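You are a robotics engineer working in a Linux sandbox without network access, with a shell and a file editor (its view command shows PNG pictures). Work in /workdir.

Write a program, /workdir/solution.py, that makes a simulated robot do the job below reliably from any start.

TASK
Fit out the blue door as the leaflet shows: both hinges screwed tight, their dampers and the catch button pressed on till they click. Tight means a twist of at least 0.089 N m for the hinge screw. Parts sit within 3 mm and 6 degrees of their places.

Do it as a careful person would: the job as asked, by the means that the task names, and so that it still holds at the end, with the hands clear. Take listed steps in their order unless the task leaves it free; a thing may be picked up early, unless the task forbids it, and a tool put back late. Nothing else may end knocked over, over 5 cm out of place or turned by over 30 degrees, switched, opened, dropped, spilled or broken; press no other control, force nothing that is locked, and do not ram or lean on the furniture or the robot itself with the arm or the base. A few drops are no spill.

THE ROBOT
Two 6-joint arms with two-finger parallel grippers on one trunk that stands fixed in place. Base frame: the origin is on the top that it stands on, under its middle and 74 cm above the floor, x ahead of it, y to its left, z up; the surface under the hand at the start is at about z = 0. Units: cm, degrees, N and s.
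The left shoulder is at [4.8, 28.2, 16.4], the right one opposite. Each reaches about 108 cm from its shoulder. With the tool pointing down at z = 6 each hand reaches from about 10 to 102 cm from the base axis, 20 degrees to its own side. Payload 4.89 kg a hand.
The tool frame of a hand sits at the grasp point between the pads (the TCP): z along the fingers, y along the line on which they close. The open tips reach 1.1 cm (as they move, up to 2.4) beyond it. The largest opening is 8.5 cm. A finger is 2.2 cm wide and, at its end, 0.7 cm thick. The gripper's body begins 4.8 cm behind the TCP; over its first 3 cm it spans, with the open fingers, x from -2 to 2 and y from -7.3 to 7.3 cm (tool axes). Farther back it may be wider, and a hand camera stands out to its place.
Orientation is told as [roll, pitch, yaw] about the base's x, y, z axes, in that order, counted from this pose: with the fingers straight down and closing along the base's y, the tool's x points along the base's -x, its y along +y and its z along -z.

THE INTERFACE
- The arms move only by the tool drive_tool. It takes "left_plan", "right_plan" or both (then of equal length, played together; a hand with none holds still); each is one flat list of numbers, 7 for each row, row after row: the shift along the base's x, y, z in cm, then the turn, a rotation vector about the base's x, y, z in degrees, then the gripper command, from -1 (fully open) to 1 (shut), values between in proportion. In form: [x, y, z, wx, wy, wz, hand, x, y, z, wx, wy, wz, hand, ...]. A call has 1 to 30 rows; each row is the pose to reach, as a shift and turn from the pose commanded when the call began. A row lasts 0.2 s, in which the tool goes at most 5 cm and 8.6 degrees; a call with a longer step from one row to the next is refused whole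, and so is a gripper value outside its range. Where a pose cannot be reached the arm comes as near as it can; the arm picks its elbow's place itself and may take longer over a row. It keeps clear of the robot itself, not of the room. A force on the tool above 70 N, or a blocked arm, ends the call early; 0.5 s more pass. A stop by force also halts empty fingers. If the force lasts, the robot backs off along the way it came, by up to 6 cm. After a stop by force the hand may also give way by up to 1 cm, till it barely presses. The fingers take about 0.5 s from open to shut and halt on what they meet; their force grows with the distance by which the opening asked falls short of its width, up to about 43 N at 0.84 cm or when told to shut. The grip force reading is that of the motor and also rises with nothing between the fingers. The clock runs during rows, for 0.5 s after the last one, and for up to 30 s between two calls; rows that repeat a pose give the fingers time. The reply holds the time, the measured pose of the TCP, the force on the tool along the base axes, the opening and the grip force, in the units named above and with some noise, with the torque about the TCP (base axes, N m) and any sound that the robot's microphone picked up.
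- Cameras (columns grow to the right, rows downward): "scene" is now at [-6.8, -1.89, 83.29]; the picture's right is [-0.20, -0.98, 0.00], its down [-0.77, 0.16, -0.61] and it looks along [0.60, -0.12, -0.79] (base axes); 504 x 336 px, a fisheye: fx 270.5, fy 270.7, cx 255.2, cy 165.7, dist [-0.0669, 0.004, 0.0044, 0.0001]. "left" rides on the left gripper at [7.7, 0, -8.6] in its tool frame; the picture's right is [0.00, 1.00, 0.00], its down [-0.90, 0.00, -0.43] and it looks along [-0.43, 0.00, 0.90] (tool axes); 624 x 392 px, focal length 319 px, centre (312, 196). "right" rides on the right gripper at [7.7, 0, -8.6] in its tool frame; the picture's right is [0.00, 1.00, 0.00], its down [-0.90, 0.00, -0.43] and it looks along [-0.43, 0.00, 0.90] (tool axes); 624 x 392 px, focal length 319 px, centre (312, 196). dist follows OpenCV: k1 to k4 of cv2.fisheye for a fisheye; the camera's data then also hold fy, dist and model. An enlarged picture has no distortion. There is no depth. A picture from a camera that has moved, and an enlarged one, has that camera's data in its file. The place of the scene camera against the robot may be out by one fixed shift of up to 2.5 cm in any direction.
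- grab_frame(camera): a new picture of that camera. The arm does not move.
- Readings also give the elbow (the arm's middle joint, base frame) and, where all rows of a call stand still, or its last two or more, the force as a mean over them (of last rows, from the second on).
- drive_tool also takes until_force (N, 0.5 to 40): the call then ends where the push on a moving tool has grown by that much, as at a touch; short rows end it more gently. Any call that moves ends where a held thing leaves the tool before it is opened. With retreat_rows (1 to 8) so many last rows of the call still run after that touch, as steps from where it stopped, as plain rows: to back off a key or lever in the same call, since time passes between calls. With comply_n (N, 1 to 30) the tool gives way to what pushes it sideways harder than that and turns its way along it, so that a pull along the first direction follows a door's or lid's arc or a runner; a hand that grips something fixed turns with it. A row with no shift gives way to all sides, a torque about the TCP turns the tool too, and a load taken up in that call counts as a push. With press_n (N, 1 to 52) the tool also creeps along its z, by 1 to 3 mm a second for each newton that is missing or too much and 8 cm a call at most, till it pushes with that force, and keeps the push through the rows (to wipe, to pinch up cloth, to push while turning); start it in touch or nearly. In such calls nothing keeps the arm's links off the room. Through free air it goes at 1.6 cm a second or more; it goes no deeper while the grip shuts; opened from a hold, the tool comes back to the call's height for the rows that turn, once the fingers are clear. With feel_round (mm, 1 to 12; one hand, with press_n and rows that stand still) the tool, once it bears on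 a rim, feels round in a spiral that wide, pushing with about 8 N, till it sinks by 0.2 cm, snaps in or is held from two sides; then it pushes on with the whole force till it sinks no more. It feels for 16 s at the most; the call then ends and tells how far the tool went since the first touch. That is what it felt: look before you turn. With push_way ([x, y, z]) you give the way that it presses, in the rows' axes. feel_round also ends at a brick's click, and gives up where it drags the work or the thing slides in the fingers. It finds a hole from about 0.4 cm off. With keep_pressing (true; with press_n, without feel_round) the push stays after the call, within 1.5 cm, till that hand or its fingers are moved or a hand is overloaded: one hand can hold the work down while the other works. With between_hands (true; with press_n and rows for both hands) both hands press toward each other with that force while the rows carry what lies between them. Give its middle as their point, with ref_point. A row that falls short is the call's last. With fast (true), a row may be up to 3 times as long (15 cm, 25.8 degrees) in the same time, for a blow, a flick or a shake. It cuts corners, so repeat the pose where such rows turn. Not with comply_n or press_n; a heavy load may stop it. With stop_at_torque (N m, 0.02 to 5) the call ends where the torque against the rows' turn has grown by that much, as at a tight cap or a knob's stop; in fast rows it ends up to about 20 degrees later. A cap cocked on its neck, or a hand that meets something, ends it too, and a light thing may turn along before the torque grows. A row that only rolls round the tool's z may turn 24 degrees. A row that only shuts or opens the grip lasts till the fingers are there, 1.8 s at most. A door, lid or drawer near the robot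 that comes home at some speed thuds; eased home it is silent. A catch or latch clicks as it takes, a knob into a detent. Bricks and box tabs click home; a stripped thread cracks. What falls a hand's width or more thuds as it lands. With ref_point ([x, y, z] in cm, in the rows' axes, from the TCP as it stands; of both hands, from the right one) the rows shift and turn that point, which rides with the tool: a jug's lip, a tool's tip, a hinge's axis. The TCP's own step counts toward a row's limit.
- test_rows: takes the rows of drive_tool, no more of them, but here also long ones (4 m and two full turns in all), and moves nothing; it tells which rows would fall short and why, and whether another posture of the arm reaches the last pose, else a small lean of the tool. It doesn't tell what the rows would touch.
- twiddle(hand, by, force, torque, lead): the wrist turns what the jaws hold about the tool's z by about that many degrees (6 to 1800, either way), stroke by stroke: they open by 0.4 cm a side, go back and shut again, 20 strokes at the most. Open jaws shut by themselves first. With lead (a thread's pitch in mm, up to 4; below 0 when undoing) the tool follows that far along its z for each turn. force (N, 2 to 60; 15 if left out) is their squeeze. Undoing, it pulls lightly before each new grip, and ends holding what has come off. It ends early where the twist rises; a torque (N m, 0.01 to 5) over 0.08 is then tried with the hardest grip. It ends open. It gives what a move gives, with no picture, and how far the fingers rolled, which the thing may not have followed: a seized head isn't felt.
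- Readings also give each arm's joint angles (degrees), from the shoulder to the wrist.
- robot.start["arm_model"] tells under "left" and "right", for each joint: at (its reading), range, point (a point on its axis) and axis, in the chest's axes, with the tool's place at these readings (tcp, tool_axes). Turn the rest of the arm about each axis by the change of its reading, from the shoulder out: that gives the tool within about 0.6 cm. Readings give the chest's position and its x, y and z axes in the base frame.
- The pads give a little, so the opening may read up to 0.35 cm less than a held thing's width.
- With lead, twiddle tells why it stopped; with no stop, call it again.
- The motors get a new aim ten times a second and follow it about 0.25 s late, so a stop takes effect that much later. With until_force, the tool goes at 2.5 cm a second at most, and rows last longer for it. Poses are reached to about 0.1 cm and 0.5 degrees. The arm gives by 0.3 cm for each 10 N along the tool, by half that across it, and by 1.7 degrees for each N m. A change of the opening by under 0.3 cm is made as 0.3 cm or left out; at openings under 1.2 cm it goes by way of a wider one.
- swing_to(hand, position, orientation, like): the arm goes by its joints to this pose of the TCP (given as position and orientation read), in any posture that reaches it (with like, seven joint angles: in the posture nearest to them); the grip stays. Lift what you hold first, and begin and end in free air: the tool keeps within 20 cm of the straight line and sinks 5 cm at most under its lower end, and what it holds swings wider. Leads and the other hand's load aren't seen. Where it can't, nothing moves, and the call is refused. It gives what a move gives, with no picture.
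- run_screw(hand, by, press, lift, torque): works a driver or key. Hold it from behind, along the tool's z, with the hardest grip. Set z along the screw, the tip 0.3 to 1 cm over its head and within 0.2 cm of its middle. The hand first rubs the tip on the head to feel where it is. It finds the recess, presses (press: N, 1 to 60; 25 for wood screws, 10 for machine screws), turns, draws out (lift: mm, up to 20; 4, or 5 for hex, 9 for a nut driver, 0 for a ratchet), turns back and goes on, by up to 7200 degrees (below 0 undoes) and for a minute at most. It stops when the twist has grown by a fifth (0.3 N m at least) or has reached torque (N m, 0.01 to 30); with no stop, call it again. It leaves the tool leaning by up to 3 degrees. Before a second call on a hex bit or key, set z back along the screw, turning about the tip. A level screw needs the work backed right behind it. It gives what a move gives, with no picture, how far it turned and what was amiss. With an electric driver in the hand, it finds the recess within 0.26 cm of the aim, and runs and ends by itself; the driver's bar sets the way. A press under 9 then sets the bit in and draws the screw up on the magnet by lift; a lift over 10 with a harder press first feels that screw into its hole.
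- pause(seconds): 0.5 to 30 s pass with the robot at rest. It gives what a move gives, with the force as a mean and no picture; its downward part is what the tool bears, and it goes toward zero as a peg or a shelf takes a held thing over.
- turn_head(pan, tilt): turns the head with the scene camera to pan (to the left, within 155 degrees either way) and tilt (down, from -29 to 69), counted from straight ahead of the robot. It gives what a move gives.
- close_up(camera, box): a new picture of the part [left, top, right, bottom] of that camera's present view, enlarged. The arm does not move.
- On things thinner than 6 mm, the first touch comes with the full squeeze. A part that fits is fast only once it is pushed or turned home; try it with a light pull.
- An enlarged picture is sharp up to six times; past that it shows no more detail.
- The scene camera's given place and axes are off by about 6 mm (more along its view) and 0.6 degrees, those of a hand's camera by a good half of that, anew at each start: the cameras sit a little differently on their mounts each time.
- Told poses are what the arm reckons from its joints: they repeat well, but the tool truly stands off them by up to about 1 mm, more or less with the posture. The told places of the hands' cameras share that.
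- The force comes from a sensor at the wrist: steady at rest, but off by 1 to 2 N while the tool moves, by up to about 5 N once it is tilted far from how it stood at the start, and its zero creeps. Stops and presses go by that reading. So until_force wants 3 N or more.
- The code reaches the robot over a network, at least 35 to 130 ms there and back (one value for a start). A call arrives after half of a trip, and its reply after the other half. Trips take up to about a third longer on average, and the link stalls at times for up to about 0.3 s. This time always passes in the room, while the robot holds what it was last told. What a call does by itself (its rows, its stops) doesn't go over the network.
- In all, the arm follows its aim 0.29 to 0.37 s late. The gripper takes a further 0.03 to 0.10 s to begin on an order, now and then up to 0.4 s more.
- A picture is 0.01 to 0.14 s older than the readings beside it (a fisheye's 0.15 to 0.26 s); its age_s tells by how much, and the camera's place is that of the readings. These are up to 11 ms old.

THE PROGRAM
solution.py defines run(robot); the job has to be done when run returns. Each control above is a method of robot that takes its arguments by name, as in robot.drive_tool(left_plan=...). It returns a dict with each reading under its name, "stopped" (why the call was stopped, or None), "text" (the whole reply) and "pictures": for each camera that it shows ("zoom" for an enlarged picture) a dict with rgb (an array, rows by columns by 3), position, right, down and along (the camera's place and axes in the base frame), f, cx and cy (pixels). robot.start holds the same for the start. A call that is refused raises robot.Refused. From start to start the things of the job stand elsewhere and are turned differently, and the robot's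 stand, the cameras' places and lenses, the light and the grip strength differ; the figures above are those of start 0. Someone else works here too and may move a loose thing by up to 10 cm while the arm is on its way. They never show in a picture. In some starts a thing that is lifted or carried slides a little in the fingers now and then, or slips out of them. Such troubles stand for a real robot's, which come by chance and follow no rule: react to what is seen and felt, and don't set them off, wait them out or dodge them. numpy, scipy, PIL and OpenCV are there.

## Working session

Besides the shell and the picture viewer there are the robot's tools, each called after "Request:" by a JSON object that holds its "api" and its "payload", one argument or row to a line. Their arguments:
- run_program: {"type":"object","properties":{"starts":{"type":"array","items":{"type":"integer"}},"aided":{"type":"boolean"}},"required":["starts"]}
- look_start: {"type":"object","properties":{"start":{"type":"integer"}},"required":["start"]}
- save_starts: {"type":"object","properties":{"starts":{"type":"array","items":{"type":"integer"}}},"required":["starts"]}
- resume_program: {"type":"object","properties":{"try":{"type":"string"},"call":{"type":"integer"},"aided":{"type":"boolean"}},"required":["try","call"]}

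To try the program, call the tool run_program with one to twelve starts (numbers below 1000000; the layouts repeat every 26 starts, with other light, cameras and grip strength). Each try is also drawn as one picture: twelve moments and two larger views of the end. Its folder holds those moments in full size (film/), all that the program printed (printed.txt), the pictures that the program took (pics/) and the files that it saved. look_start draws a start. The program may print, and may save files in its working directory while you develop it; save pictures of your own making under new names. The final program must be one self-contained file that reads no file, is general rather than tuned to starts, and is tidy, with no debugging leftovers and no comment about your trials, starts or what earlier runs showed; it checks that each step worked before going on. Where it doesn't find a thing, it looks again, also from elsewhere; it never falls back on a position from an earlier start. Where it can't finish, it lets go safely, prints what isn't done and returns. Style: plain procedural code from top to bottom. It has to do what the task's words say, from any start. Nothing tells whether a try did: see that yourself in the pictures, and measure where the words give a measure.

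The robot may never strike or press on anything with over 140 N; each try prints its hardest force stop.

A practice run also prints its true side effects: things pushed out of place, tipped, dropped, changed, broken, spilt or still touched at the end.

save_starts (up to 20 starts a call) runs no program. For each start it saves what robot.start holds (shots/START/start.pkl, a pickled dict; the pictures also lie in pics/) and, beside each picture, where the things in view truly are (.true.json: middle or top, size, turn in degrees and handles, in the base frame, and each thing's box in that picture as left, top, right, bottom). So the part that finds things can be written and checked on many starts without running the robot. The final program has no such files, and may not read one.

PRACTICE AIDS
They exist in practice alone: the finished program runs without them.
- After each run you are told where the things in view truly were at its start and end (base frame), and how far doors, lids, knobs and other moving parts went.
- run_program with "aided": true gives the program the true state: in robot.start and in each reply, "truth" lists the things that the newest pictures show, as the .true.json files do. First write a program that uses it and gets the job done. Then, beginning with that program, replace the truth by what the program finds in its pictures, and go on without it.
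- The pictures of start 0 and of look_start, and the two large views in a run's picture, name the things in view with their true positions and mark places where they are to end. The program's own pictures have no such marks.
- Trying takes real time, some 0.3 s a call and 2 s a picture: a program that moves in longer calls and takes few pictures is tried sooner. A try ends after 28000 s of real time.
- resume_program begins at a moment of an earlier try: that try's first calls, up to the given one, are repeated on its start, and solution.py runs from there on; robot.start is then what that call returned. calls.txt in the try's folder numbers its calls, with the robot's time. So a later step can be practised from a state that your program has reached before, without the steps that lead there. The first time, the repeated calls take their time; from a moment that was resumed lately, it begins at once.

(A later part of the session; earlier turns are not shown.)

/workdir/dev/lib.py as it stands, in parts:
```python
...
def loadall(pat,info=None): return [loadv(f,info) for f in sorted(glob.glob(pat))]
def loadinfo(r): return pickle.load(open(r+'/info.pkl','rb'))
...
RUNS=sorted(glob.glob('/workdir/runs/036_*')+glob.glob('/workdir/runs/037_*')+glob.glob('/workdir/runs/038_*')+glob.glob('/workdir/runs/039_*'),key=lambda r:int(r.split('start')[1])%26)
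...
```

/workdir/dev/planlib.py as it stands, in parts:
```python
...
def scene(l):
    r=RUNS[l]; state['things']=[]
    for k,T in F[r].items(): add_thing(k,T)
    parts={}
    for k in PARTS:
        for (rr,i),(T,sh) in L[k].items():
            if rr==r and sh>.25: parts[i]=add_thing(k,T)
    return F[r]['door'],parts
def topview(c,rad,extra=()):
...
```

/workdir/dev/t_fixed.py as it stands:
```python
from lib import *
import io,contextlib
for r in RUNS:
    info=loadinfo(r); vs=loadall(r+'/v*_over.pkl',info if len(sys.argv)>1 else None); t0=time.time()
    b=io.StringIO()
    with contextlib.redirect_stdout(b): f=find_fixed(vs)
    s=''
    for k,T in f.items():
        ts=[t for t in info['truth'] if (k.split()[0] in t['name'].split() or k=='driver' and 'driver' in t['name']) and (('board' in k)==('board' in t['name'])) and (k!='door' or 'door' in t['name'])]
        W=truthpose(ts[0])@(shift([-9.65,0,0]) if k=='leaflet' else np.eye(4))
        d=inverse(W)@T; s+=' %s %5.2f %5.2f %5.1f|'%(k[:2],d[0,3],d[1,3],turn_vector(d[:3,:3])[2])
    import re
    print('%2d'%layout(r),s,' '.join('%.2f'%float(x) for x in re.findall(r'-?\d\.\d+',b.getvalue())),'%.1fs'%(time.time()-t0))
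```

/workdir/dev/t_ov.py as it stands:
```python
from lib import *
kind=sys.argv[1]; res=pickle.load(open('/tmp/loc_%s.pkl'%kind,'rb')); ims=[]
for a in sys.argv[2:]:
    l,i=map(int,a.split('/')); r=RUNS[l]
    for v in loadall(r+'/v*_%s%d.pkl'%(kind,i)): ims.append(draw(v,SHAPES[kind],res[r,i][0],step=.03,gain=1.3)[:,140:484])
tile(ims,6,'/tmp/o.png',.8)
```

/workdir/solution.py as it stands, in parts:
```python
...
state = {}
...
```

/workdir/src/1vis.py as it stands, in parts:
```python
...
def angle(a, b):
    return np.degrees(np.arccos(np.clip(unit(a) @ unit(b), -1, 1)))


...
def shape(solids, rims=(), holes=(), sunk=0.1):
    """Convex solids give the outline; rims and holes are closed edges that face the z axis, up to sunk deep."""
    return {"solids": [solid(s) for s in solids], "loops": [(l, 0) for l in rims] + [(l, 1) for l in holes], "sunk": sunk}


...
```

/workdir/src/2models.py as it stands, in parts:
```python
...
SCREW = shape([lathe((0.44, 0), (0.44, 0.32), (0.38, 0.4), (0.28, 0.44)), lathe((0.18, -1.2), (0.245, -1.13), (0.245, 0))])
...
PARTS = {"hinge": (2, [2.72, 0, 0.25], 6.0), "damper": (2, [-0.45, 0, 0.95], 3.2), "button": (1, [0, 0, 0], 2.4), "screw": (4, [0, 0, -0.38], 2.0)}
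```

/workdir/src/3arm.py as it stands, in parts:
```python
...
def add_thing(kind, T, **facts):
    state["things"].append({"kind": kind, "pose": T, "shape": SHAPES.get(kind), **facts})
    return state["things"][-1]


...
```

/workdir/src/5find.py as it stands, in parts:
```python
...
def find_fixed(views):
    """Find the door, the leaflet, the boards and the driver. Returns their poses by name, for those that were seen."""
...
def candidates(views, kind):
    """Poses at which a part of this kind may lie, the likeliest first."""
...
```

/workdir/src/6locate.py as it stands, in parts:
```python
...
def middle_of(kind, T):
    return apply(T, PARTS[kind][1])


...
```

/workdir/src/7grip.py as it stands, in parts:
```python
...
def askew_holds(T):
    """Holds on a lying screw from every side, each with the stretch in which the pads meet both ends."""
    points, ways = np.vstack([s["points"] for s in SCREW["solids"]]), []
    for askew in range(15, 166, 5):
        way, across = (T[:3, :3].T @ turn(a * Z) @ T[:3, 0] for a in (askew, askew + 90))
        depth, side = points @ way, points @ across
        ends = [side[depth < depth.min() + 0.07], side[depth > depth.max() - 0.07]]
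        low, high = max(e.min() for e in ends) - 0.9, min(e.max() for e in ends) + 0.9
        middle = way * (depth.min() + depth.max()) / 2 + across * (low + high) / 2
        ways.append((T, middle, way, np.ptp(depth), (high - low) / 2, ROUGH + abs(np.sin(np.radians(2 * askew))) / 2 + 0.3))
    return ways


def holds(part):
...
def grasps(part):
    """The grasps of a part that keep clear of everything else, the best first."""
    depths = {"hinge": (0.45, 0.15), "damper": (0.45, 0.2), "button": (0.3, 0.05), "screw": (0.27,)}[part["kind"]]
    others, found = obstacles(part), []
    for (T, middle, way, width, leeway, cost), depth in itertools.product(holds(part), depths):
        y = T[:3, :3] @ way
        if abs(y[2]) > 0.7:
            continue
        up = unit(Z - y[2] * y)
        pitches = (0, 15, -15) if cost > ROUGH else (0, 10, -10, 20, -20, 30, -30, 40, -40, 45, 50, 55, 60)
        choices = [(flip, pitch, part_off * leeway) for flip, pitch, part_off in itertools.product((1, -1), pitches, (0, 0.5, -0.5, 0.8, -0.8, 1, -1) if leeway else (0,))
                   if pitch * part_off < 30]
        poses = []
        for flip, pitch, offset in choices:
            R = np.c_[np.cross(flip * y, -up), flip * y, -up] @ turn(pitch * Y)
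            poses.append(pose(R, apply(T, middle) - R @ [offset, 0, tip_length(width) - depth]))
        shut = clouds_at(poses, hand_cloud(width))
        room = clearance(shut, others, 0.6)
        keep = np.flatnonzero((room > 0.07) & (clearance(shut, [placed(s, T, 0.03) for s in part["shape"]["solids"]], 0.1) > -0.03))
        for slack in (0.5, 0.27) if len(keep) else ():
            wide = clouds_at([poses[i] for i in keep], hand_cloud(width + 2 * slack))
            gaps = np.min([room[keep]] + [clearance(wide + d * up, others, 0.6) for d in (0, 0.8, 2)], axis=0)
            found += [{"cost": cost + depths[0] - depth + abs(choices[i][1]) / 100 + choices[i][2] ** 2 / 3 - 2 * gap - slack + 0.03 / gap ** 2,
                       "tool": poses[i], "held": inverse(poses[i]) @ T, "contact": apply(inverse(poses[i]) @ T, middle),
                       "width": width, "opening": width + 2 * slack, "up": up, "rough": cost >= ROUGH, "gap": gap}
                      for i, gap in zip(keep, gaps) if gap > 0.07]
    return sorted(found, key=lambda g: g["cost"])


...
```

```bash
cd /workdir/dev; cat e5.py e7.py e9.py e12.py e13.py e16.py | cut -c1-260; sed -n 1,52p work0.py | cut -c1-240
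```

```text
def run(robot):
    begin0(robot)
    door=[t for t in robot.start['truth'] if 'door' in t['name']][0]
    D=pose(turn((door['yaw']+90)*Z),door['centre'][:2]+[1.8])
    for h in OTHER:
        T=tool(h); T[2,3]=37; move(h,T)
    move('left',pose(facing(0),[36,32,33])); move('right',pose(facing(0),[44,-34,33]))
    for h,ps in (('left',[([19.4,35.2,3],0),([19.4,35.2,3],90),([19.4,35.2,3],170),([19.4,29.6,3],0),([22.2,50.3,3],0),([22.2,50.3,3],150),([24,43,3],0),([46,-8,4],0)]),('right',[([19.4,35.2,3],0),([25,-36,4],0),([25,-36,4],90),([24,-33,4],90),([25,-36,4],-90)
        for p,yaw in ps:
            A=pose(facing(yaw),p[:2]+[20]); B=pose(facing(yaw),p)
            r=call('test_rows',**{h+'_plan':rows(tool(h),[A,B],4)})
            w,q=way_between(h,tool(h),A,reading(h,'joint angles'))
            print(h,p,yaw,q,{k:v for k,v in r.items() if k!='pictures'})
    for h,sg in (('right',-1),('left',1)):
        tag(h+'cal')
        for y,R,dist,ab in [(8.5,facing(0,10),20,9),(-8.5,facing(0,10),20,9),(-8.5,facing(90,10),20,9),(-8.5,facing(-80,10),20,9),(8.5,facing(-80,10),20,9),(8.5,facing(90,10),20,9),(8.5,facing(0,-15),18,5),(-8.5,facing(0,25),18,20),(0,facing(0,15),38,9),(8.5,f
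            P=apply(D,[9.5,y,0])
            if y==0: P=D[:3,3]
            if y>0 and dist<20 and False: continue
            ok=move(h,viewpoint(h,P,R,dist,ab)); 
            if not ok: print('fail',h,y,brief(h))
            snap_at(h,P,2.6 if y else 30)
        tag(h+'fing')
        move(h,pose(facing(0),[D[0,3]+20,D[1,3]-8,12]))
        for w in (8.5,4,1.2):
            set_fingers(h,w)
            if w>5:
                for s in(-1,1): snap_at(h,apply(tool(h),[0,s*4.4,0.3]),2)
            else: snap_at(h,apply(tool(h),[0,0,1.3]),2.2)
        set_fingers(h,8.5)
        move(h,pose(facing(0),[36,34*sg,33]))
def run(robot):
    begin0(robot)
    D=pose(turn(0*Z),[36.5,-6.8,1.8])
    for h in OTHER:
        T=tool(h); T[2,3]=37; move(h,T)
    move('left',pose(facing(0),[36,32,37])); move('right',pose(facing(0),[44,-38,33]))
    Dr=calibrate('right',D); move('right',pose(facing(0),[40,-42,30]))
    Dl=calibrate('left',D)
    print('Dr',Dr.tolist(),'\nDl',Dl.tolist())
    h='left'; tag('hinge')
    H=pose(turn(168*Z)@turn(18*Y),[28,17,1.9])@shift([-2.72,0,-.25])
    H,sh=locate(h,HINGE,H,5,[(168-360+20,10),(-100,-10),(100,-10)],(1,1,1,10,10,10),[1,.7,.5,.3,.2,.12,.08,.05],(2.5,0,0)); print(H,sh)
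    G=pose(DOWN,[3.0,0,0.6+tip_length(1.4)])
    set_fingers(h,3.0)
    print(go(h,H@G@shift([0,0,-4])), move(h,H@G,exact=True), brief(h))
    set_fingers(h,0); print(brief(h))
    held=inverse(tool(h))@H
    move(h,shift([0,0,5])@tool(h)); print(brief(h))
    tag('held'); v=snap(h)
    H2,sh=fit(HINGE,tool(h)@held,[v],(.1,.1,.1,2,2,2),[.3,.2,.12,.08,.05]); print(inverse(tool(h)@held)@H2,sh)
    held=inverse(tool(h))@H2
    goal=Dl@shift(CUPS[1])
    print(go(h,shift([0,0,1.5])@goal@inverse(held),exact=True)); 
    v=snap(h)
    H2,sh=fit(HINGE,tool(h)@held,[v],(.1,.1,.1,2,2,2),[.3,.2,.12,.08,.05]); print(inverse(tool(h)@held)@H2,sh)
    held=inverse(tool(h))@H2
    for z in (1.3,1.1,.9,.7,.4,.2,0,-.1):
        r=play(h,[shift([0,0,z])@goal@inverse(held)]*3,until_force=8); print(z,brief(h))
        if r['stopped']: break
    snap(h)
    set_fingers(h,3); print(brief(h))
    move(h,shift([0,0,5])@tool(h))
    tag('placed')
    H3,sh=locate(h,HINGE,goal,5,[(0,10),(80,-10),(-80,-10)],(.3,.3,.3,4,4,4),[.5,.3,.2,.12,.08,.05],(2.5,0,0)); print(inverse(goal)@H3,sh)
    print(tr(h,'hinge'))
    move(h,pose(facing(0),[36,32,30]))
def run(robot):
    D=begin1(robot)['right']; h='right'; tag('screw')
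    S=shift([45,-32.8,2.15])
    S,sh=locate(h,SCREW,S,1.2,[(0,-20),(80,-25),(-80,-25)],(.3,.3,.3,4,4,.01),[.3,.2,.12,.08,.05]); print(S,sh)
    set_fingers(h,2.0)
    G=pose(facing(0),S[:3,3]+[0,0,0.08+tip_length(.88)])
    print(go(h,shift([0,0,3])@G),move(h,G,exact=True)); say(h)
    set_fingers(h,0); say(h)
    held=inverse(tool(h))@S
    move(h,shift([0,0,3])@G); tag('held'); v=snap_at(h,apply(tool(h)@held,[0,0,-.4]),1.5)
    S2,sh=fit(SCREW,tool(h)@held,[v],(.05,.05,.05,2,2,.01),[.2,.12,.08,.05]); print(inverse(tool(h)@held)@S2,sh)
    held=inverse(tool(h))@S2; print(held)
    hole=D@shift(CUPS[1]+FLANGE_HOLES[1])
    A=pose(facing(90),hole[:3,3]); A[:3,3]-=A[:3,:3]@held[:3,3]
    print(go(h,shift([0,0,1.7])@A,exact=True)); snap_at(h,hole[:3,3],1.5)
    for z in (1.5,1.3,1.2,1.1,1.0,.9,.8,.7):
        r=play(h,[shift([0,0,z])@A]*3,until_force=6); say(h,z,(inverse(hole)@tool(h)@held)[:3,3])
        if r['stopped']: break
    snap_at(h,hole[:3,3],1.5)
def run(robot):
    D=begin1(robot)['right']; h='right'; tag('screw')
    hole=D@shift(CUPS[1]+FLANGE_HOLES[1])
    def tr1():
        r=call('grab_frame',camera=h)
        t=min([t for t in r['truth'] if 'screw' in t['name']],key=lambda t:np.linalg.norm(np.array(t['centre'])-hole[:3,3]))
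        return t['centre'],t['yaw'],t['tilt'],[t['centre'] for t in r['truth'] if 'door' in t['name']]
    print(tr1()); set_fingers(h,1.6); print(tr1()); snap_at(h,hole[:3,3]+.7*Z,1.5)
    move(h,shift([0,0,3])@tool(h)); print(tr1())
    S,sh=locate(h,SCREW,hole@shift([0,0,1.256]),1.5,[(0,-20),(80,-25),(-100,-25)],(.1,.1,.1,4,4,.01),[.2,.12,.08,.05],(0,0,-.3)); print(inverse(hole)@S,sh)
    p=S[:3,3]+[0,0,0.06+tip_length(.88)]
    set_fingers(h,1.4); go(h,pose(facing(140),p+2*Z)); move(h,pose(facing(140),p),exact=True)
    for k in range(4):
        set_fingers(h,0); say(h,'grip')
        play(h,[pose(facing(140-20*i),p-0.05*i/5*Z) for i in range(1,6)]); say(h,tr1()); p=p-0.05*Z
        set_fingers(h,1.4)
        play(h,[pose(facing(40+20*i),p) for i in range(1,6)])
    snap_at(h,hole[:3,3]+.7*Z,1.5)
def run(robot):
    Ds=begin1(robot); tag('damper')
    h='right'; set_fingers(h,3); move(h,shift([0,0,12])@tool(h)); move(h,pose(facing(0),[40,-42,30]))
    h='left'; D=Ds[h]
    M=pose(turn((111+90)*Z),[39.5,16.9,0.9])@shift([.45,0,0])
    M,sh=locate(h,DAMPER,M,3,[(0,10),(80,-15),(-80,-15)],(.3,.3,.1,2,2,5),[.5,.3,.2,.12,.08,.05],(0,0,1)); print(M,sh)
    G=pose(facing(180),[0,0,0.9+tip_length(2.3)])
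    set_fingers(h,3.6)
    print(go(h,M@G@shift([0,0,-4])), move(h,M@G,exact=True), brief(h))
    set_fingers(h,0); say(h)
    held=inverse(tool(h))@M
    move(h,shift([0,0,5])@tool(h)); tag('held'); v=snap_at(h,apply(tool(h)@held,[0,0,1]),3)
    M2,sh=fit(DAMPER,tool(h)@held,[v],(.1,.1,.1,2,2,2),[.3,.2,.12,.08,.05]); print(inverse(tool(h)@held)@M2,sh)
    held=inverse(tool(h))@M2
    H=D@shift(CUPS[1]); tag('hinge')
    goal=H@shift([4.5,0,.88])
    print(go(h,shift([0,0,4])@goal@inverse(held),exact=True)); v=snap(h)
    print(tr(h,'hinge'),tr(h,'door'))
    print('held',held.tolist())
def run(robot):
    Ds=begin1(robot); tag('button')
    h='right'; D=Ds[h]; set_fingers(h,3.4); move(h,shift([0,0,12])@tool(h))
    vs=[]
    for spot,yaw,pitch in [(BUTTON_HOLE,0,10),(BUTTON_HOLE,70,-15),(CUPS[0],0,0)]:
        P=apply(D,spot)
        if go(h,viewpoint(h,P,facing(yaw,pitch),19,12),safe=12): vs.append(snap_at(h,P,2.5))
    D,sh=fit(DOOR,D,vs,(.3,.3,.01,.01,.01,2),[.5,.3,.2,.12,.08,.05]); print(D,sh)
    B=shift([42.2,-30.4,1.9])
    B,sh=locate(h,BUTTON,B,2,[(0,0),(80,-20),(-80,-20)],(.3,.3,.1,2,2,.01),[.5,.3,.2,.12,.08,.05]); print(B,sh)
    G=pose(facing(0),[0,0,0.25+tip_length(2.0)])
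    print(go(h,B@G@shift([0,0,-3])), move(h,B@G,exact=True), brief(h))
    set_fingers(h,0); say(h)
    held=inverse(tool(h))@B
    move(h,shift([0,0,5])@tool(h)); tag('held'); v=snap_at(h,apply(tool(h)@held,[0,0,0]),2)
    M2,sh=fit(BUTTON,tool(h)@held,[v],(.1,.1,.1,2,2,.01),[.3,.2,.12,.08,.05]); print(inverse(tool(h)@held)@M2,sh)
    held=inverse(tool(h))@M2
    goal=D@shift(BUTTON_HOLE)
    print(go(h,shift([0,0,1.4])@goal@inverse(held),exact=True)); v=snap_at(h,goal[:3,3],2)
    for z in (1.1,.9,.7,.5,.3,.1,-.2,-.5,-.8,-1.1,-1.4,-1.7):
        r=play(h,[shift([0,0,z])@goal@inverse(held)]*3); print(z,(inverse(goal)@tool(h)@held)[:3,3],r['right_contact_force'],[l for l in r['text'].split('\n') if 'heard' in l],tr(h,'button')[-1])
        if 'heard' in r['text']: break
    set_fingers(h,3.6); move(h,shift([0,0,3])@tool(h)); snap_at(h,goal[:3,3],2)
    print(tr(h,'button'),tr(h,'door'))

def go(hand, T, safe=12.0, exact=False):
    A = tool(hand)
    if np.linalg.norm(A[:2, 3] - T[:2, 3]) > 3 or miss(hand, T)[1] > 20:
        if A[2, 3] < safe:
            move(hand, pose(A[:3, :3], [*A[:2, 3], safe]))
        if T[2, 3] < safe and not move(hand, pose(T[:3, :3], [*T[:2, 3], safe])):
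            return False
    return move(hand, T, exact=exact)


def calibrate(hand, D):
    views = []
    tag(hand + "cal")
    s = 1 if hand == "right" else -1
    for spot, R, distance in [(CUPS[0], facing(0, 12), 20), (CUPS[0], facing(85, 0), 17), (CUPS[0], facing(-85, 0), 17), (BUTTON_HOLE, facing(0, 20), 20),
                              (CUPS[1], facing(0, -15), 17), (CUPS[1], facing(-85, 15), 20), (CUPS[1], facing(85, -10), 17), (CUPS[hand == "left"], facing(140 * s, 0), 16)]:
        P = apply(D, spot)
        if go(hand, viewpoint(hand, P, R, distance), safe=7):
            views.append(snap_at(hand, P, 2.8))
        else:
            print("cal view failed", hand, spot)
    go(hand, viewpoint(hand, D[:3, 3], facing(0, 15), 38))
    views.append(snap(hand))
    place = lambda x, v: inverse(v["tool"] @ MOUNT @ nudge(x[6:])) @ D @ nudge(x[:6])
    x, share = align([(DOOR, v, place) for v in views], [.5, .5, .03, .01, .01, 1.5, .5, .5, .5, .5, .5, .5], [1, .7, .5, .3, .2, .12, .08, .06], step=0.06)
    state["mount"][hand] = MOUNT @ nudge(x[6:])
    print("cal", hand, x, share)
    return D @ nudge(x[:6])


def fit(model, T, views, spread, reaches, step=0.08):
    x, share = align([(model, v, lambda x, v: inverse(v["camera"]) @ T @ nudge(x)) for v in views], spread, reaches, step)
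    return T @ nudge(x), share


def locate(hand, model, T, radius, looks, spread, reaches, middle=(0, 0, 0)):
    P = apply(T, middle)
    views = []
    for yaw, pitch in looks:
        if go(hand, viewpoint(hand, P, facing(yaw, pitch), 20, 12), safe=9):
            views.append(snap_at(hand, P, radius))
    return fit(model, T, views, spread, reaches)


def truth(name, reply=None):
    return [t for t in (reply or state["reply"]).get("truth", []) if name in t["name"]]


def tr(hand, name):
    r = call("grab_frame", camera=hand)
    return [(t["centre"], t["yaw"], t["tilt"]) for t in r["truth"] if name in t["name"]]
```

```bash
cd /workdir/dev; for f in e10 e11 e14 e15 e17; do echo "## $f"; cat $f.py | cut -c1-230; done; cat > t.py <<'E'
from planlib import *
D,parts=scene(16); p=parts[2]; T=p['pose']; print(T, angle(T[:3,2],Z))
cv2.imwrite('/tmp/o2.png',topview(T[:3,3],5))
E
OMP_NUM_THREADS=1 python3 t.py; python3 t_ov.py screw 16/2 11/2 11/3 11/4 2>&1 | tail -1
```

```text
## e10
def run(robot):
    D=begin1(robot)['right']; h='right'; tag('tw')
    hole=D@shift(CUPS[1]+FLANGE_HOLES[1])
    p=tool(h)[:3,3]; p[2]=4.48
    def yaw(full=False):
        r=call('grab_frame',camera=h)
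        t=min([t for t in r['truth'] if 'screw' in t['name']],key=lambda t:np.linalg.norm(np.array(t['centre'])-hole[:3,3]))
        return t['yaw']-[t for t in r['truth'] if 'door' in t['name']][0]['yaw']-90
    def tq(n):
        out=[]
        for _ in range(n): call('pause',seconds=0.5); out.append(reading(h,'torque')[2])
        return np.array(out)
    set_fingers(h,1.4); move(h,pose(facing(130),p)); print('zero',tq(12).mean())
    for stepdeg in (8,8,2,2,20,20,4,4):
        set_fingers(h,0)
        play(h,[pose(facing(a),p) for a in np.arange(130-stepdeg,55,-stepdeg)][:30]); t=reading(h,'torque')[2]
        set_fingers(h,1.4); y=yaw(); move(h,pose(facing(130),p)); print(stepdeg,t,y)
    move(h,pose(facing(80),p)); z=tq(10).mean(); set_fingers(h,0); print('zero',z,tq(10).mean())
    for k in range(1,16):
        r=play(h,[pose(facing(80+.7*k),p)]*1); t0=reading(h,'torque')[2]; t=tq(5); print('%.1f'%(80+.7*k),reading(h,'orientation')[2],t0,t.mean().round(3),yaw())
## e11
def upright(axis):
    c=np.cross(Z,axis); return turn(c/max(np.linalg.norm(c),1e-9)*angle(Z,axis))
def run(robot):
    D=begin1(robot)['right']; h='right'; tag('screw')
    P=np.array([42.7,-40.3,1.25]); views=[]
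    for yaw,pitch in [(0,13),(80,-20),(-80,-20)]:
        go(h,viewpoint(h,P,facing(yaw,pitch),19,12),safe=9); views.append(snap_at(h,P,1.3))
    fits=[fit(SCREW,pose(upright(turn(a*Z)@turn(79*Y)@Z),P)@shift([0,0,.38]),views,(.2,.2,.1,15,15,.01),[.3,.2,.12,.08,.05]) for a in range(0,360,30)]
    S,sh=max(fits,key=lambda f:f[1]); print(S,np.round([f[1] for f in fits],2))
    axis=S[:3,2]; az=np.degrees(np.arctan2(axis[1],axis[0])); print(az,angle(axis,Z))
    th=55; R=facing(az,th)
    c=apply(S,[0,0,.16]); up=c[2]-0.9-0.1
    tipz=tip_length(.88)
    G=pose(R,c-up*Z-R@[-1.1,0,tipz])
    print(call('test_rows',right_plan=rows(tool(h),[shift([0,0,10])@G,G],2))['text'][:300])
    set_fingers(h,1.8)
    print(go(h,shift([0,0,2])@G,safe=14),move(h,G,exact=True)); say(h); tag('held'); snap_at(h,c,1.6)
    set_fingers(h,0); say(h)
    held=inverse(tool(h))@S; print(held)
    move(h,shift([0,0,3])@G); v=snap_at(h,apply(tool(h)@held,[0,0,-.4]),1.5)
    S2,sh=fit(SCREW,tool(h)@held,[v],(.05,.05,.05,4,4,.01),[.2,.12,.08,.05]); print(inverse(tool(h)@held)@S2,sh)
    held=inverse(tool(h))@S2
    hole=D@shift(CUPS[1]+FLANGE_HOLES[1])
    def at(yaw,z):
        R=facing(yaw); a=R@held[:3,2]; R=upright(a).T@R
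        return pose(R,hole[:3,3]+z*Z-R@held[:3,3])
    print(go(h,at(60,1.9),exact=True)); v=snap_at(h,hole[:3,3]+.9*Z,1.5)
    S2,sh=fit(SCREW,tool(h)@held,[v],(.05,.05,.05,4,4,.01),[.2,.12,.08,.05]); print(inverse(tool(h)@held)@S2,sh)
    for z in (1.5,1.3,1.2,1.1):
        r=play(h,[at(60,z)]*3,until_force=6); say(h,z,(inverse(hole)@tool(h)@held)[:3,3])
        if r['stopped']: break
    snap_at(h,hole[:3,3]+.7*Z,1.5)
    print('held',held.tolist())
## e14
def run(robot):
    Ds=begin1(robot); tag('hinge')
    h='left'; D=Ds[h]
    held=np.array([[0.9999583071866412, 0.0037220604484281155, -0.008338474347536822, -0.0787814418722661], [0.0038224517721419226, -0.9999200162002521, 0.012056121454979574, 4.415741094820902e-05], [-0.00829293379184539, -0.01208
    H=D@shift(CUPS[1])@shift([0,.3,0])
    vs=[]
    for yaw,pitch in [(-175,10),(-110,0),(-60,0)]:
        if go(h,viewpoint(h,apply(H,[2.5,0,0]),facing(yaw,pitch),21,15),safe=12): vs.append(snap_at(h,apply(H,[2.5,0,0]),5))
    H,sh=fit(HINGE,H,vs,(.3,.3,.05,.5,.5,2),[.5,.3,.2,.12,.08,.05]); print(H,sh)
    goal=H@shift([4.5,0,.88])
    print(go(h,shift([0,0,1.5])@goal@inverse(held),exact=True)); v=snap(h)
    for z in (1.0,.8,.6,.5,.4,.3,.2,.1,0,-.1,-.2,-.4,-.6,-.8,-1.0):
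        r=play(h,[shift([0,0,z])@goal@inverse(held)]*3); say(h,z,(inverse(goal)@tool(h)@held)[:3,3])
        print(tr(h,'damper'),tr(h,'door'))
        if r['stopped'] or reading(h,'contact_force')[2]>30: break
    snap(h)
## e15
def run(robot):
    Ds=begin1(robot); tag('hinge')
    h='left'
    held=np.array([[0.9999583071866412, 0.0037220604484281155, -0.008338474347536822, -0.0787814418722661], [0.0038224517721419226, -0.9999200162002521, 0.012056121454979574, 4.415741094820902e-05], [-0.00829293379184539, -0.01208
    H=pose(np.eye(3),[46.25,-15.06,1.85])
    goal=H@shift([X_,0,.88])
    move(h,shift([0,0,1.2])@goal@inverse(held),exact=True)
    for z in (.6,.3,.1,-.2,-.5,-.8,-1.1,-1.4,-1.7):
        r=play(h,[shift([0,0,z])@goal@inverse(held)]*3); print(z,(inverse(goal)@tool(h)@held)[:3,3],r['left_contact_force'],'snap' in r['text'],tr(h,'damper')[-1],tr(h,'concealed')[-1])
        if 'snap' in r['text']: break
    set_fingers(h,3.6); move(h,shift([0,0,3])@tool(h))
    print(tr(h,'damper'),tr(h,'concealed'))
X_=4.05
## e17
def run(robot):
    Ds=begin1(robot); tag('grip')
    for h in OTHER:
        T=tool(h); T[2,3]=37; move(h,T)
    move('left',pose(facing(0),[36,32,37]))
    P=np.array([40,14,24.])
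    for w in (1.4,4.0):
        for yaw in (-90,0):
            move('left',pose(facing(yaw),P)); set_fingers('left',w)
            T=viewpoint('right',P+[0,0,1],facing(90,-60),34,0)
            print(move('right',T),T[:3,3])
            snap_at('right',P+[0,0,1],4.5); 
            if w<2: snap_at('right',P+[0,0,8],13)
[[ -0.369   0.654   0.66   45.25 ]
 [  0.233   0.753  -0.616 -26.905]
 [ -0.9    -0.073  -0.43    0.579]
 [  0.      0.      0.      1.   ]] 115.45878360670329
```

```bash
cd /workdir/dev; python3 t_ov.py screw 16/2; python3 -c "
import cv2,numpy as np
a=cv2.imread('/tmp/o.png'); b=cv2.imread('/tmp/o2.png'); a=a[:,:3*275]; b=cv2.resize(b,(a.shape[0],a.shape[0])); cv2.imwrite('/tmp/o.png',np.hstack([a,b]))"
```

```text
(no output)
```

View /tmp/o.png

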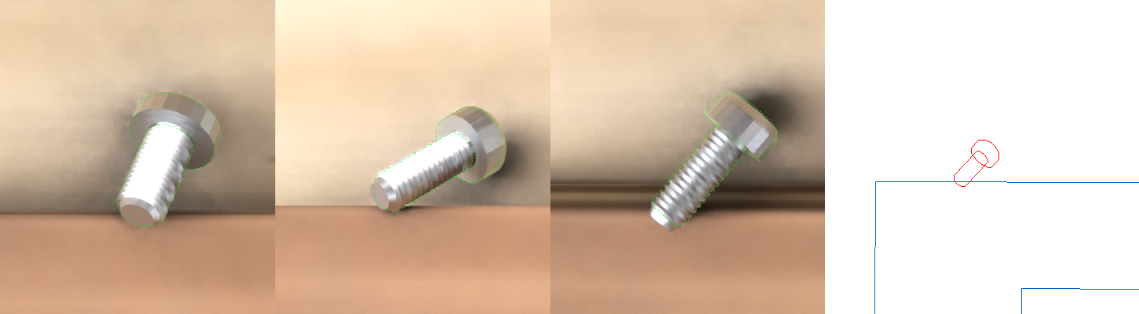

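```bash
cd /workdir; python3 - <<'E'
s=open('src/7grip.py').read()
s=s.replace('''    """Holds on a lying screw from every side, each with the stretch in which the pads meet both ends."""
    points, ways = np.vstack([s["points"] for s in SCREW["solids"]]), []
    for askew in range(15, 166, 5):''','''    """Holds on a lying screw from every side, each with the stretch in which the pads meet both ends."""
    points, ways = np.vstack([s["points"] for s in SCREW["solids"]]), [(T, [0, 0, -0.38], Z, 1.64, 0.95, ROUGH + 0.2)]
    for askew in range(15, 166, 5):''')
s=s.replace('"screw": (0.27,)}','"screw": (0.27, 0.1)}')
s=s.replace('''"cost": cost + depths[0] - depth + abs''','''"cost": cost + 3 * (depths[0] - depth) + abs''')
s=s.replace('''"rough": cost >= ROUGH,''','''"rough": cost >= ROUGH or depth < 0.12,''')
open('src/7grip.py','w').write(s)
E
cd dev; OMP_NUM_THREADS=1 python3 t_plan.py 16 11 7 | cut -c1-200
```

```text
16/0 hinge l direct w 1.40 op 2.40 gap 0.60 lean 0 u -0.00 -> lean 9 tilt 0 cost -1.6 0.9s
16/1 hinge l direct w 1.40 op 2.40 gap 0.60 lean 0 u 0.00 -> lean 18 tilt 0 cost -0.7 1.3s
16/2 screw none 1.9s
16/6 screw r direct w 0.88 op 1.88 gap 0.28 lean 45 u -0.85 -> lean 34 tilt 0 cost 0.0 3.6s
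16/7 screw r LAY w 0.88 op 1.88 gap 0.57 lean 0 u -0.00 -> lean 0 tilt 79 cost -1.6 || r direct w 0.88 op 1.88 gap 0.41 lean 60 u -0.85 -> lean 19 tilt 0 cost -0.3 6.7s
16/3 damper l direct w 2.30 op 3.30 gap 0.60 lean 0 u -0.00 -> lean 0 tilt 0 cost -1.6 0.8s
16/4 damper l direct w 2.30 op 3.30 gap 0.60 lean 0 u -0.00 -> lean 0 tilt 0 cost -1.6 2.0s
16/8 button r direct w 2.00 op 3.00 gap 0.60 lean 0 u -0.00 -> lean 0 tilt 0 cost -1.6 10.7s
11/0 hinge l direct w 1.40 op 2.40 gap 0.59 lean 10 u 0.00 -> lean 28 tilt 0 cost -1.5 1.6s
11/1 hinge l direct w 1.40 op 2.40 gap 0.60 lean 1 u -0.00 -> lean 6 tilt 0 cost -1.6 1.4s
11/2 screw r direct w 0.88 op 1.88 gap 0.30 lean 55 u -0.85 -> lean 24 tilt 0 cost 0.0 4.6s
11/5 screw r direct w 0.88 op 1.88 gap 0.30 lean 55 u -0.85 -> lean 24 tilt 0 cost 0.0 6.5s
11/6 screw r LAY w 0.88 op 1.88 gap 0.57 lean 0 u -0.00 -> lean 0 tilt 79 cost -1.6 || r direct w 0.88 op 1.88 gap 0.41 lean 60 u -0.85 -> lean 19 tilt 0 cost -0.3 7.6s
11/7 screw r direct w 0.88 op 1.88 gap 0.33 lean 60 u -0.85 -> lean 19 tilt 0 cost -0.0 1.5s
11/3 damper l direct w 2.30 op 3.30 gap 0.60 lean 1 u 0.00 -> lean 0 tilt 0 cost -1.6 1.7s
11/4 damper l direct w 2.30 op 3.30 gap 0.60 lean 0 u -0.00 -> lean 0 tilt 0 cost -1.6 1.2s
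11/8 button r direct w 2.00 op 3.00 gap 0.60 lean 1 u -0.00 -> lean 0 tilt 0 cost -1.6 9.4s
 7/0 hinge l direct w 1.40 op 2.40 gap 0.60 lean 10 u 0.00 -> lean 21 tilt 0 cost -1.5 1.7s
 7/1 hinge l direct w 1.40 op 2.40 gap 0.60 lean 0 u -0.00 -> lean 1 tilt 0 cost -1.6 1.1s
 7/4 screw r direct w 0.88 op 1.88 gap 0.30 lean 55 u -0.85 -> lean 24 tilt 0 cost 0.0 5.3s
 7/5 screw r LAY w 1.70 op 2.70 gap 0.20 lean 0 u -1.03 -> lean 0 tilt 79 cost 1.8 || r direct w 0.88 op 1.88 gap 0.41 lean 60 u -0.85 -> lean 19 tilt 0 cost -0.3 5.1s
 7/6 screw r LAY w 0.88 op 1.42 gap 0.52 lean 0 u 0.00 -> lean 0 tilt 79 cost -1.2 || r direct w 0.88 op 1.88 gap 0.41 lean 60 u -0.85 -> lean 19 tilt 0 cost -0.3 7.4s
 7/7 screw r direct w 0.88 op 1.88 gap 0.33 lean 60 u -0.85 -> lean 19 tilt 0 cost -0.0 3.5s
 7/2 damper l direct w 2.30 op 3.30 gap 0.60 lean 0 u 0.00 -> lean 0 tilt 0 cost -1.6 0.5s
 7/3 damper l direct w 2.30 op 2.84 gap 0.48 lean 26 u 0.00 -> lean 0 tilt 0 cost -0.4 0.8s
 7/8 button r direct w 2.00 op 3.00 gap 0.60 lean 1 u -0.00 -> lean 1 tilt 0 cost -1.6 8.4s
```

```bash
cd /workdir/dev; OMP_NUM_THREADS=1 python3 t_fixed.py cal | cut -c1-220
```

```text
 0  do  0.04 -0.05  -0.0| le  0.12  0.06  -0.5| dr -0.15 -0.38  -2.4| sc  0.02 -0.09   0.3| hi  0.03 -0.08  -0.0| 0.95 0.86 0.81 0.85 0.20 0.73 0.67 0.70 3.5s
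 1  do  0.00 -0.10  -0.2| le  0.07  0.05  -0.1| dr  0.12 -0.40   0.6| sc -0.02 -0.09   0.0| hi -0.02 -0.07  -0.4| 0.96 0.92 0.83 0.84 0.21 0.73 0.70 0.64 3.5s
 2  do  0.04 -0.07  -0.4| le  0.12  0.01  -0.2| dr -0.11 -0.18  -1.4| sc -0.05 -0.04   0.4| hi  0.02 -0.12  -0.5| 0.95 0.95 0.78 0.83 0.14 0.70 0.70 0.59 3.5s
 3  do  0.05 -0.02  -0.0| le  0.16 -0.01  -0.1| dr -0.12 -0.36  -2.2| sc  0.03 -0.08  -0.1| hi  0.11  0.00  -0.2| 0.95 0.89 0.82 0.85 0.17 0.76 0.73 0.62 3.4s
 4  do  0.02  0.05   0.4| le  0.01  0.06   0.4| dr -0.10 -0.25  -2.9| sc  0.06  0.06   0.0| hi  0.01  0.06   0.2| 0.96 0.86 0.78 0.79 0.17 0.74 0.66 0.70 3.3s
 5  do -0.08 -0.10   0.0| le -0.05 -0.01  -0.2| dr -0.09 -0.29   0.1| sc -0.12 -0.01  -0.1| hi -0.09 -0.13  -0.0| 0.95 0.86 0.81 0.82 0.19 0.73 0.68 0.69 3.2s
 6  do  0.08 -0.03  -0.0| le  0.15 -0.02   0.0| dr -0.08 -0.33  -2.8| sc  0.04 -0.14   0.1| hi  0.09 -0.09  -0.1| 0.95 0.97 0.79 0.83 0.18 0.71 0.69 0.70 3.2s
 7  do -0.03 -0.03   0.1| le -0.07  0.02  -0.3| dr -0.22 -0.26  -3.0| sc -0.03  0.05  -0.0| hi -0.08 -0.01   0.2| 0.96 0.88 0.76 0.81 0.17 0.75 0.67 0.58 3.3s
 8  do -0.04 -0.02   0.1| le -0.01 -0.04   0.3| dr -0.18 -0.26  -3.2| sc -0.04  0.05  -0.0| hi -0.13 -0.07  -0.0| 0.96 0.88 0.78 0.77 0.21 0.80 0.75 0.77 3.4s
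 9  do -0.01  0.01   0.2| le  0.06 -0.05   0.5| dr -0.20 -0.28  -2.9| sc  0.03  0.04  -0.6| hi -0.04  0.02   0.2| 0.96 0.86 0.77 0.81 0.16 0.74 0.64 0.71 3.4s
10  do  0.02  0.05   0.1| le  0.02  0.04  -0.1| dr -0.18 -0.28  -2.0| sc -0.05  0.04  -0.1| hi -0.06 -0.02  -0.1| 0.95 0.91 0.79 0.75 0.16 0.70 0.75 0.63 3.4s
11  do  0.10  0.01  -0.1| le  0.12  0.05  -0.1| dr -0.14 -0.27  -3.2| sc  0.04 -0.02  -0.1| hi  0.05  0.06   0.2| 0.94 0.78 0.77 0.68 0.18 0.74 0.63 0.73 3.5s
12  do -0.00  0.00  -0.1| le  0.14  0.03  -0.1| dr -0.17 -0.29  -2.2| sc -0.08 -0.07   0.3| hi  0.00 -0.02  -0.3| 0.96 0.80 0.80 0.82 0.14 0.74 0.65 0.73 3.6s
13  do -0.02  0.07  -0.2| le  0.05  0.16  -0.2| dr -0.22 -0.21  -1.6| sc -0.03  0.10   0.0| hi -0.09  0.06  -0.4| 0.92 0.86 0.79 0.75 0.19 0.77 0.71 0.76 3.7s
14  do -0.06  0.03   0.3| le  0.00  0.06  -0.3| dr -0.10  0.49  -3.5| sc -0.02  0.12  -0.1| hi -0.09  0.05  -0.2| 0.95 0.84 0.78 0.77 0.17 0.75 0.69 0.57 3.6s
15  do -0.03 -0.02   0.1| le  0.04  0.03  -0.2| dr -0.05 -0.20  -1.0| sc -0.01  0.01   0.4| hi -0.06  0.02  -0.5| 0.96 0.90 0.77 0.82 0.17 0.72 0.67 0.49 3.7s
16  do  0.03 -0.02   0.3| le -0.02 -0.05   0.2| dr -0.16 -0.23  -2.1| sc -0.05 -0.00  -0.1| hi -0.04 -0.11  -0.4| 0.93 0.90 0.79 0.80 0.12 0.72 0.73 0.76 3.8s
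17  do -0.07 -0.01   0.2| le  0.04 -0.01   0.3| dr -0.02 -0.33  -0.4| sc -0.08 -0.03  -0.5| hi -0.07 -0.01   0.0| 0.94 0.82 0.80 0.81 0.18 0.70 0.78 0.66 4.0s
18  do  0.06  0.00  -0.3| le  0.08 -0.10   0.2| dr -0.11 -0.28  -1.9| sc  0.00 -0.04  -0.1| hi  0.06 -0.12  -0.0| 0.92 0.91 0.79 0.82 0.17 0.75 0.70 0.68 4.0s
19  do -0.01  0.00   0.1| le  0.05  0.01  -0.1| dr -0.17 -0.35  -2.3| sc -0.01 -0.08   0.0| hi -0.03 -0.01  -0.1| 0.95 0.87 0.81 0.84 0.17 0.75 0.69 0.69 3.6s
20  do  0.05  0.02   0.0| le  0.08 -0.05  -0.2| dr -0.08 -0.28  -1.8| sc -0.02 -0.01  -0.1| hi -0.01 -0.10   0.0| 0.96 0.91 0.81 0.82 0.16 0.71 0.75 0.61 3.8s
21  do -0.03 -0.01   0.1| le -0.11  0.04   0.0| dr -0.16 -0.26  -3.2| sc  0.03  0.00  -0.3| hi -0.05 -0.11   0.2| 0.95 0.86 0.80 0.84 0.17 0.73 0.77 0.52 3.9s
22  do -0.06 -0.02   0.0| le  0.17 -0.08   0.3| dr -0.22 -0.32  -2.4| sc -0.09 -0.03   0.1| hi  0.02 -0.05  -0.0| 0.95 0.96 0.81 0.81 0.20 0.71 0.74 0.67 3.9s
23  do -0.00  0.04  -0.5| le  0.11 -0.05   0.5| dr -0.27 -0.38  -4.2| hi  0.03 -0.03   0.2| sc  0.02  0.00   0.2| 0.94 0.96 0.81 0.71 0.64 0.17 0.69 0.72 3.9s
24  do -0.02  0.09   0.2| le  0.08  0.12  -0.4| dr -0.14 -0.22  -2.5| sc -0.03  0.14  -0.0| hi -0.02  0.10  -0.3| 0.96 0.85 0.78 0.78 0.24 0.73 0.68 0.62 3.9s
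25  do  0.03 -0.04  -0.2| le  0.10  0.06  -0.2| dr -0.13 -0.35  -1.3| sc -0.04 -0.09  -0.1| hi  0.04 -0.08  -0.2| 0.94 0.89 0.80 0.83 0.16 0.76 0.61 0.80 3.4s
```

```bash
cd /workdir; python3 - <<'E'
s=open('src/7grip.py').read()
s=s.replace('''    """Holds on a lying screw from every side, each with the stretch in which the pads meet both ends."""
    points, ways = np.vstack([s["points"] for s in SCREW["solids"]]), [(T, [0, 0, -0.38], Z, 1.64, 0.95, ROUGH + 0.2)]''','''    """Holds on a lying screw from every side: with the pads on both ends, or, as a last resort, on one end alone."""
    points, ways = np.vstack([s["points"] for s in SCREW["solids"]]), []''')
s=s.replace('''np.radians(2 * askew))) / 2 + 0.3))
''','''np.radians(2 * askew))) / 2 + 0.3))
        if askew % 15 == 0:
            ways.append((T, middle, way, np.ptp(depth), np.ptp(side) / 2 + 0.7, ROUGH + 4))
''')
open('src/7grip.py','w').write(s)
E
cd dev; OMP_NUM_THREADS=1 python3 t_plan.py 16 16 | cut -c1-200 | head -3
cat > t_cand.py <<'E'
from planlib import *
import io,contextlib
for l in range(int(sys.argv[1]),26,2):
    r=RUNS[l]; info=loadinfo(r); vs=loadall(r+'/v*_over.pkl',info); t0=time.time()
    with contextlib.redirect_stdout(io.StringIO()): f=find_fixed(vs)
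    _,parts=scene(l); state['things']=[]
    for k,T in f.items(): add_thing(k,T)
    out=''
    for kind in PARTS:
        mine=[p for p in parts.values() if p['kind']==kind]; n=0; out+=' | '+kind[0]
        b=io.StringIO()
        with contextlib.redirect_stdout(b):
            for j,T in enumerate(candidates(vs,kind)):
                c=middle_of(kind,T); d=[np.linalg.norm((middle_of(kind,p['pose'])-c)[:2]) for p in mine]
                sc=float(b.getvalue().split()[-1])
                if d and min(d)<1.5:
                    p=mine.pop(int(np.argmin(d))); state['things'].append(p); out+=' %.2f(%.1f)'%(sc,min(d))
                else: out+=' F%.2f'%sc; n+=1
                if not mine and n or n>4: break
        if mine: out+=' MISSED %d'%len(mine); state['things']+=mine
    print('%2d'%l,out,'%.0fs'%(time.time()-t0),flush=True)
E
(OMP_NUM_THREADS=1 python3 t_cand.py 0 > /tmp/p0.txt 2>&1 & OMP_NUM_THREADS=1 python3 t_cand.py 1 > /tmp/p1.txt 2>&1; wait); cat /tmp/p?.txt | sort -n
```

```text
16/0 hinge l direct w 1.40 op 2.40 gap 0.60 lean 0 u -0.00 -> lean 9 tilt 0 cost -1.6 1.1s
16/1 hinge l direct w 1.40 op 2.40 gap 0.60 lean 0 u 0.00 -> lean 18 tilt 0 cost -0.7 1.4s
16/2 screw r LAY w 1.27 op 2.27 gap 0.45 lean 15 u 1.50 -> lean 29 tilt 100 cost 4.7 || r direct w 0.88 op 1.88 gap 0.33 lean 60 u -0.85 -> lean 19 tilt 0 cost -0.0 6.9s
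 0  | h 0.77(0.2) 0.70(0.5) F0.33 | d 0.85(0.2) 0.75(0.2) F0.41 | b 0.67(0.1) F0.33 | s 0.66(0.3) 0.44(0.3) 0.32(0.4) 0.25(0.3) F0.09 6s
 1  | h 0.79(0.2) 0.51(0.4) F0.31 | d 0.86(0.1) 0.78(0.1) F0.39 | b 0.65(0.1) F0.31 | s 0.81(0.4) 0.57(0.3) 0.39(0.1) 0.26(0.5) F0.12 6s
 2  | h 0.72(0.3) 0.60(0.1) | d 0.85(0.1) 0.81(0.2) F0.42 | b 0.86(0.1) F0.33 | s 0.60(0.3) 0.28(0.4) 0.26(0.4) 0.23(0.7) F0.08 6s
 3  | h 0.84(0.4) 0.65(0.2) F0.33 | d 0.92(0.0) 0.76(0.2) F0.39 | b 0.65(0.1) F0.33 | s 0.82(0.4) 0.75(0.4) 0.50(0.4) 0.35(0.2) F0.09 6s
 4  | h 0.72(0.2) 0.63(0.4) | d 0.75(0.2) 0.74(0.1) F0.41 | b 0.76(0.1) F0.32 | s 0.79(0.4) 0.62(0.3) 0.58(0.5) 0.46(0.4) F0.10 6s
 5  | h 0.79(0.3) 0.63(0.0) | d 0.78(0.1) 0.78(0.2) F0.37 | b 0.60(0.2) F0.33 | s 0.63(0.4) 0.51(0.3) 0.35(0.4) 0.29(0.4) F0.10 6s
 6  | h 0.75(0.1) 0.62(0.2) F0.32 | d 0.82(0.1) 0.78(0.0) F0.39 | b F0.78 | s 0.82(0.3) 0.66(0.4) 0.63(0.3) 0.49(0.1) F0.40 6s
 7  | h 0.70(0.1) 0.58(0.5) F0.34 | d 0.91(0.1) 0.78(0.1) F0.41 | b 0.87(0.0) F0.31 | s 0.74(0.5) 0.70(0.2) 0.50(0.4) 0.49(0.3) F0.10 6s
 8  | h 0.67(0.2) 0.64(0.2) F0.35 | d 0.88(0.1) 0.85(0.2) F0.42 | b 0.67(0.1) F0.31 | s 0.91(0.4) 0.72(0.2) 0.58(0.4) 0.57(0.3) F0.08 6s
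 9  | h 0.71(0.2) 0.59(0.3) F0.31 | d 0.77(0.1) 0.76(0.0) F0.38 | b 0.72(0.2) F0.32 | s 0.63(0.4) 0.54(0.3) 0.50(0.1) 0.25(0.4) F0.09 6s
10  | h 0.77(0.1) 0.73(0.3) | d 0.83(0.1) 0.76(0.2) F0.41 | b 0.62(0.1) F0.33 | s 0.71(0.4) 0.57(0.3) 0.34(0.7) 0.19(0.4) F0.10 6s
11  | h 0.76(0.2) 0.63(0.2) | d 0.86(0.1) 0.76(0.2) F0.43 | b 0.68(0.1) F0.32 | s 0.62(0.3) 0.54(0.4) 0.51(0.5) 0.36(0.2) F0.09 6s
12  | h 0.75(0.2) 0.62(0.1) F0.34 | d 0.93(0.2) 0.87(0.2) F0.41 | b 0.66(0.1) F0.32 | s 0.79(0.4) 0.71(0.5) 0.36(0.2) 0.20(0.4) F0.10 6s
13  | h 0.83(0.6) 0.72(0.2) F0.31 | d 0.83(0.1) 0.80(0.1) F0.39 | b 0.77(0.0) F0.32 | s 0.70(0.3) 0.63(0.3) 0.59(0.5) 0.17(0.4) F0.12 6s
14  | h 0.76(0.4) 0.54(0.5) | d 0.78(0.1) 0.77(0.1) F0.39 | b 0.63(0.1) F0.32 | s 0.80(0.4) 0.63(0.3) 0.60(0.5) 0.49(0.3) F0.08 6s
15  | h 0.78(0.3) 0.61(0.5) F0.32 | d 0.84(0.2) 0.78(0.1) F0.39 | b 0.68(0.1) F0.33 | s 0.68(0.4) 0.60(0.4) 0.34(0.3) 0.27(0.6) F0.09 6s
16  | h 0.89(0.2) 0.78(0.1) | d 0.83(0.2) 0.83(0.1) F0.40 | b 0.63(0.2) F0.32 | s F0.63 0.60(0.6) 0.59(0.4) 0.30(0.1) 6s
17  | h 0.77(0.3) 0.65(0.1) F0.34 | d 0.88(0.0) 0.81(0.0) F0.40 | b 0.67(0.2) F0.32 | s 0.60(0.3) 0.57(0.3) 0.35(0.4) 0.25(0.5) F0.09 5s
18  | h 0.88(0.2) 0.67(0.3) F0.30 | d 0.83(0.2) 0.80(0.2) F0.42 | b 0.68(0.0) F0.31 | s 0.78(0.3) 0.59(0.4) 0.47(0.3) 0.20(0.4) F0.09 6s
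19  | h 0.82(0.1) 0.72(0.0) | d 0.89(0.1) 0.76(0.1) F0.37 | b 0.72(0.2) F0.32 | s 0.80(0.4) 0.48(0.3) 0.37(0.4) 0.25(0.4) F0.08 5s
20  | h 0.82(0.1) 0.72(0.2) F0.42 | d 0.84(0.2) 0.79(0.1) F0.42 | b 0.65(0.1) F0.33 | s 0.71(0.4) 0.45(0.1) 0.43(0.4) 0.26(0.3) F0.10 6s
21  | h 0.82(0.2) 0.57(0.2) F0.33 | d 0.88(0.2) 0.85(0.1) F0.42 | b 0.65(0.1) F0.32 | s 0.58(0.5) 0.51(0.1) 0.42(0.3) 0.27(0.3) F0.08 6s
22  | h 0.76(0.0) 0.75(0.2) F0.32 | d 0.86(0.1) 0.79(0.1) F0.41 | b 0.64(0.1) F0.33 | s 0.66(0.4) 0.63(0.3) 0.48(0.5) 0.35(0.3) F0.10 6s
23  | h 0.78(0.1) 0.59(0.1) F0.33 | d 0.86(0.2) 0.83(0.1) F0.39 | b 0.76(0.1) F0.33 | s 0.54(0.3) 0.45(0.4) 0.39(0.3) 0.29(0.4) F0.12 6s
24  | h 0.86(0.2) F0.58 | d 0.86(0.0) F0.78 | b 0.79(0.1) F0.75 | s 0.68(0.4) 0.59(0.4) 0.53(0.4) F0.45 F0.40 F0.35 0.28(0.4) 5s
25  | h 0.81(0.6) 0.60(0.0) | d 0.81(0.1) 0.75(0.3) F0.41 | b 0.64(0.0) F0.32 | s 0.74(0.4) 0.61(0.5) 0.59(0.3) 0.50(0.3) F0.09 5s
```

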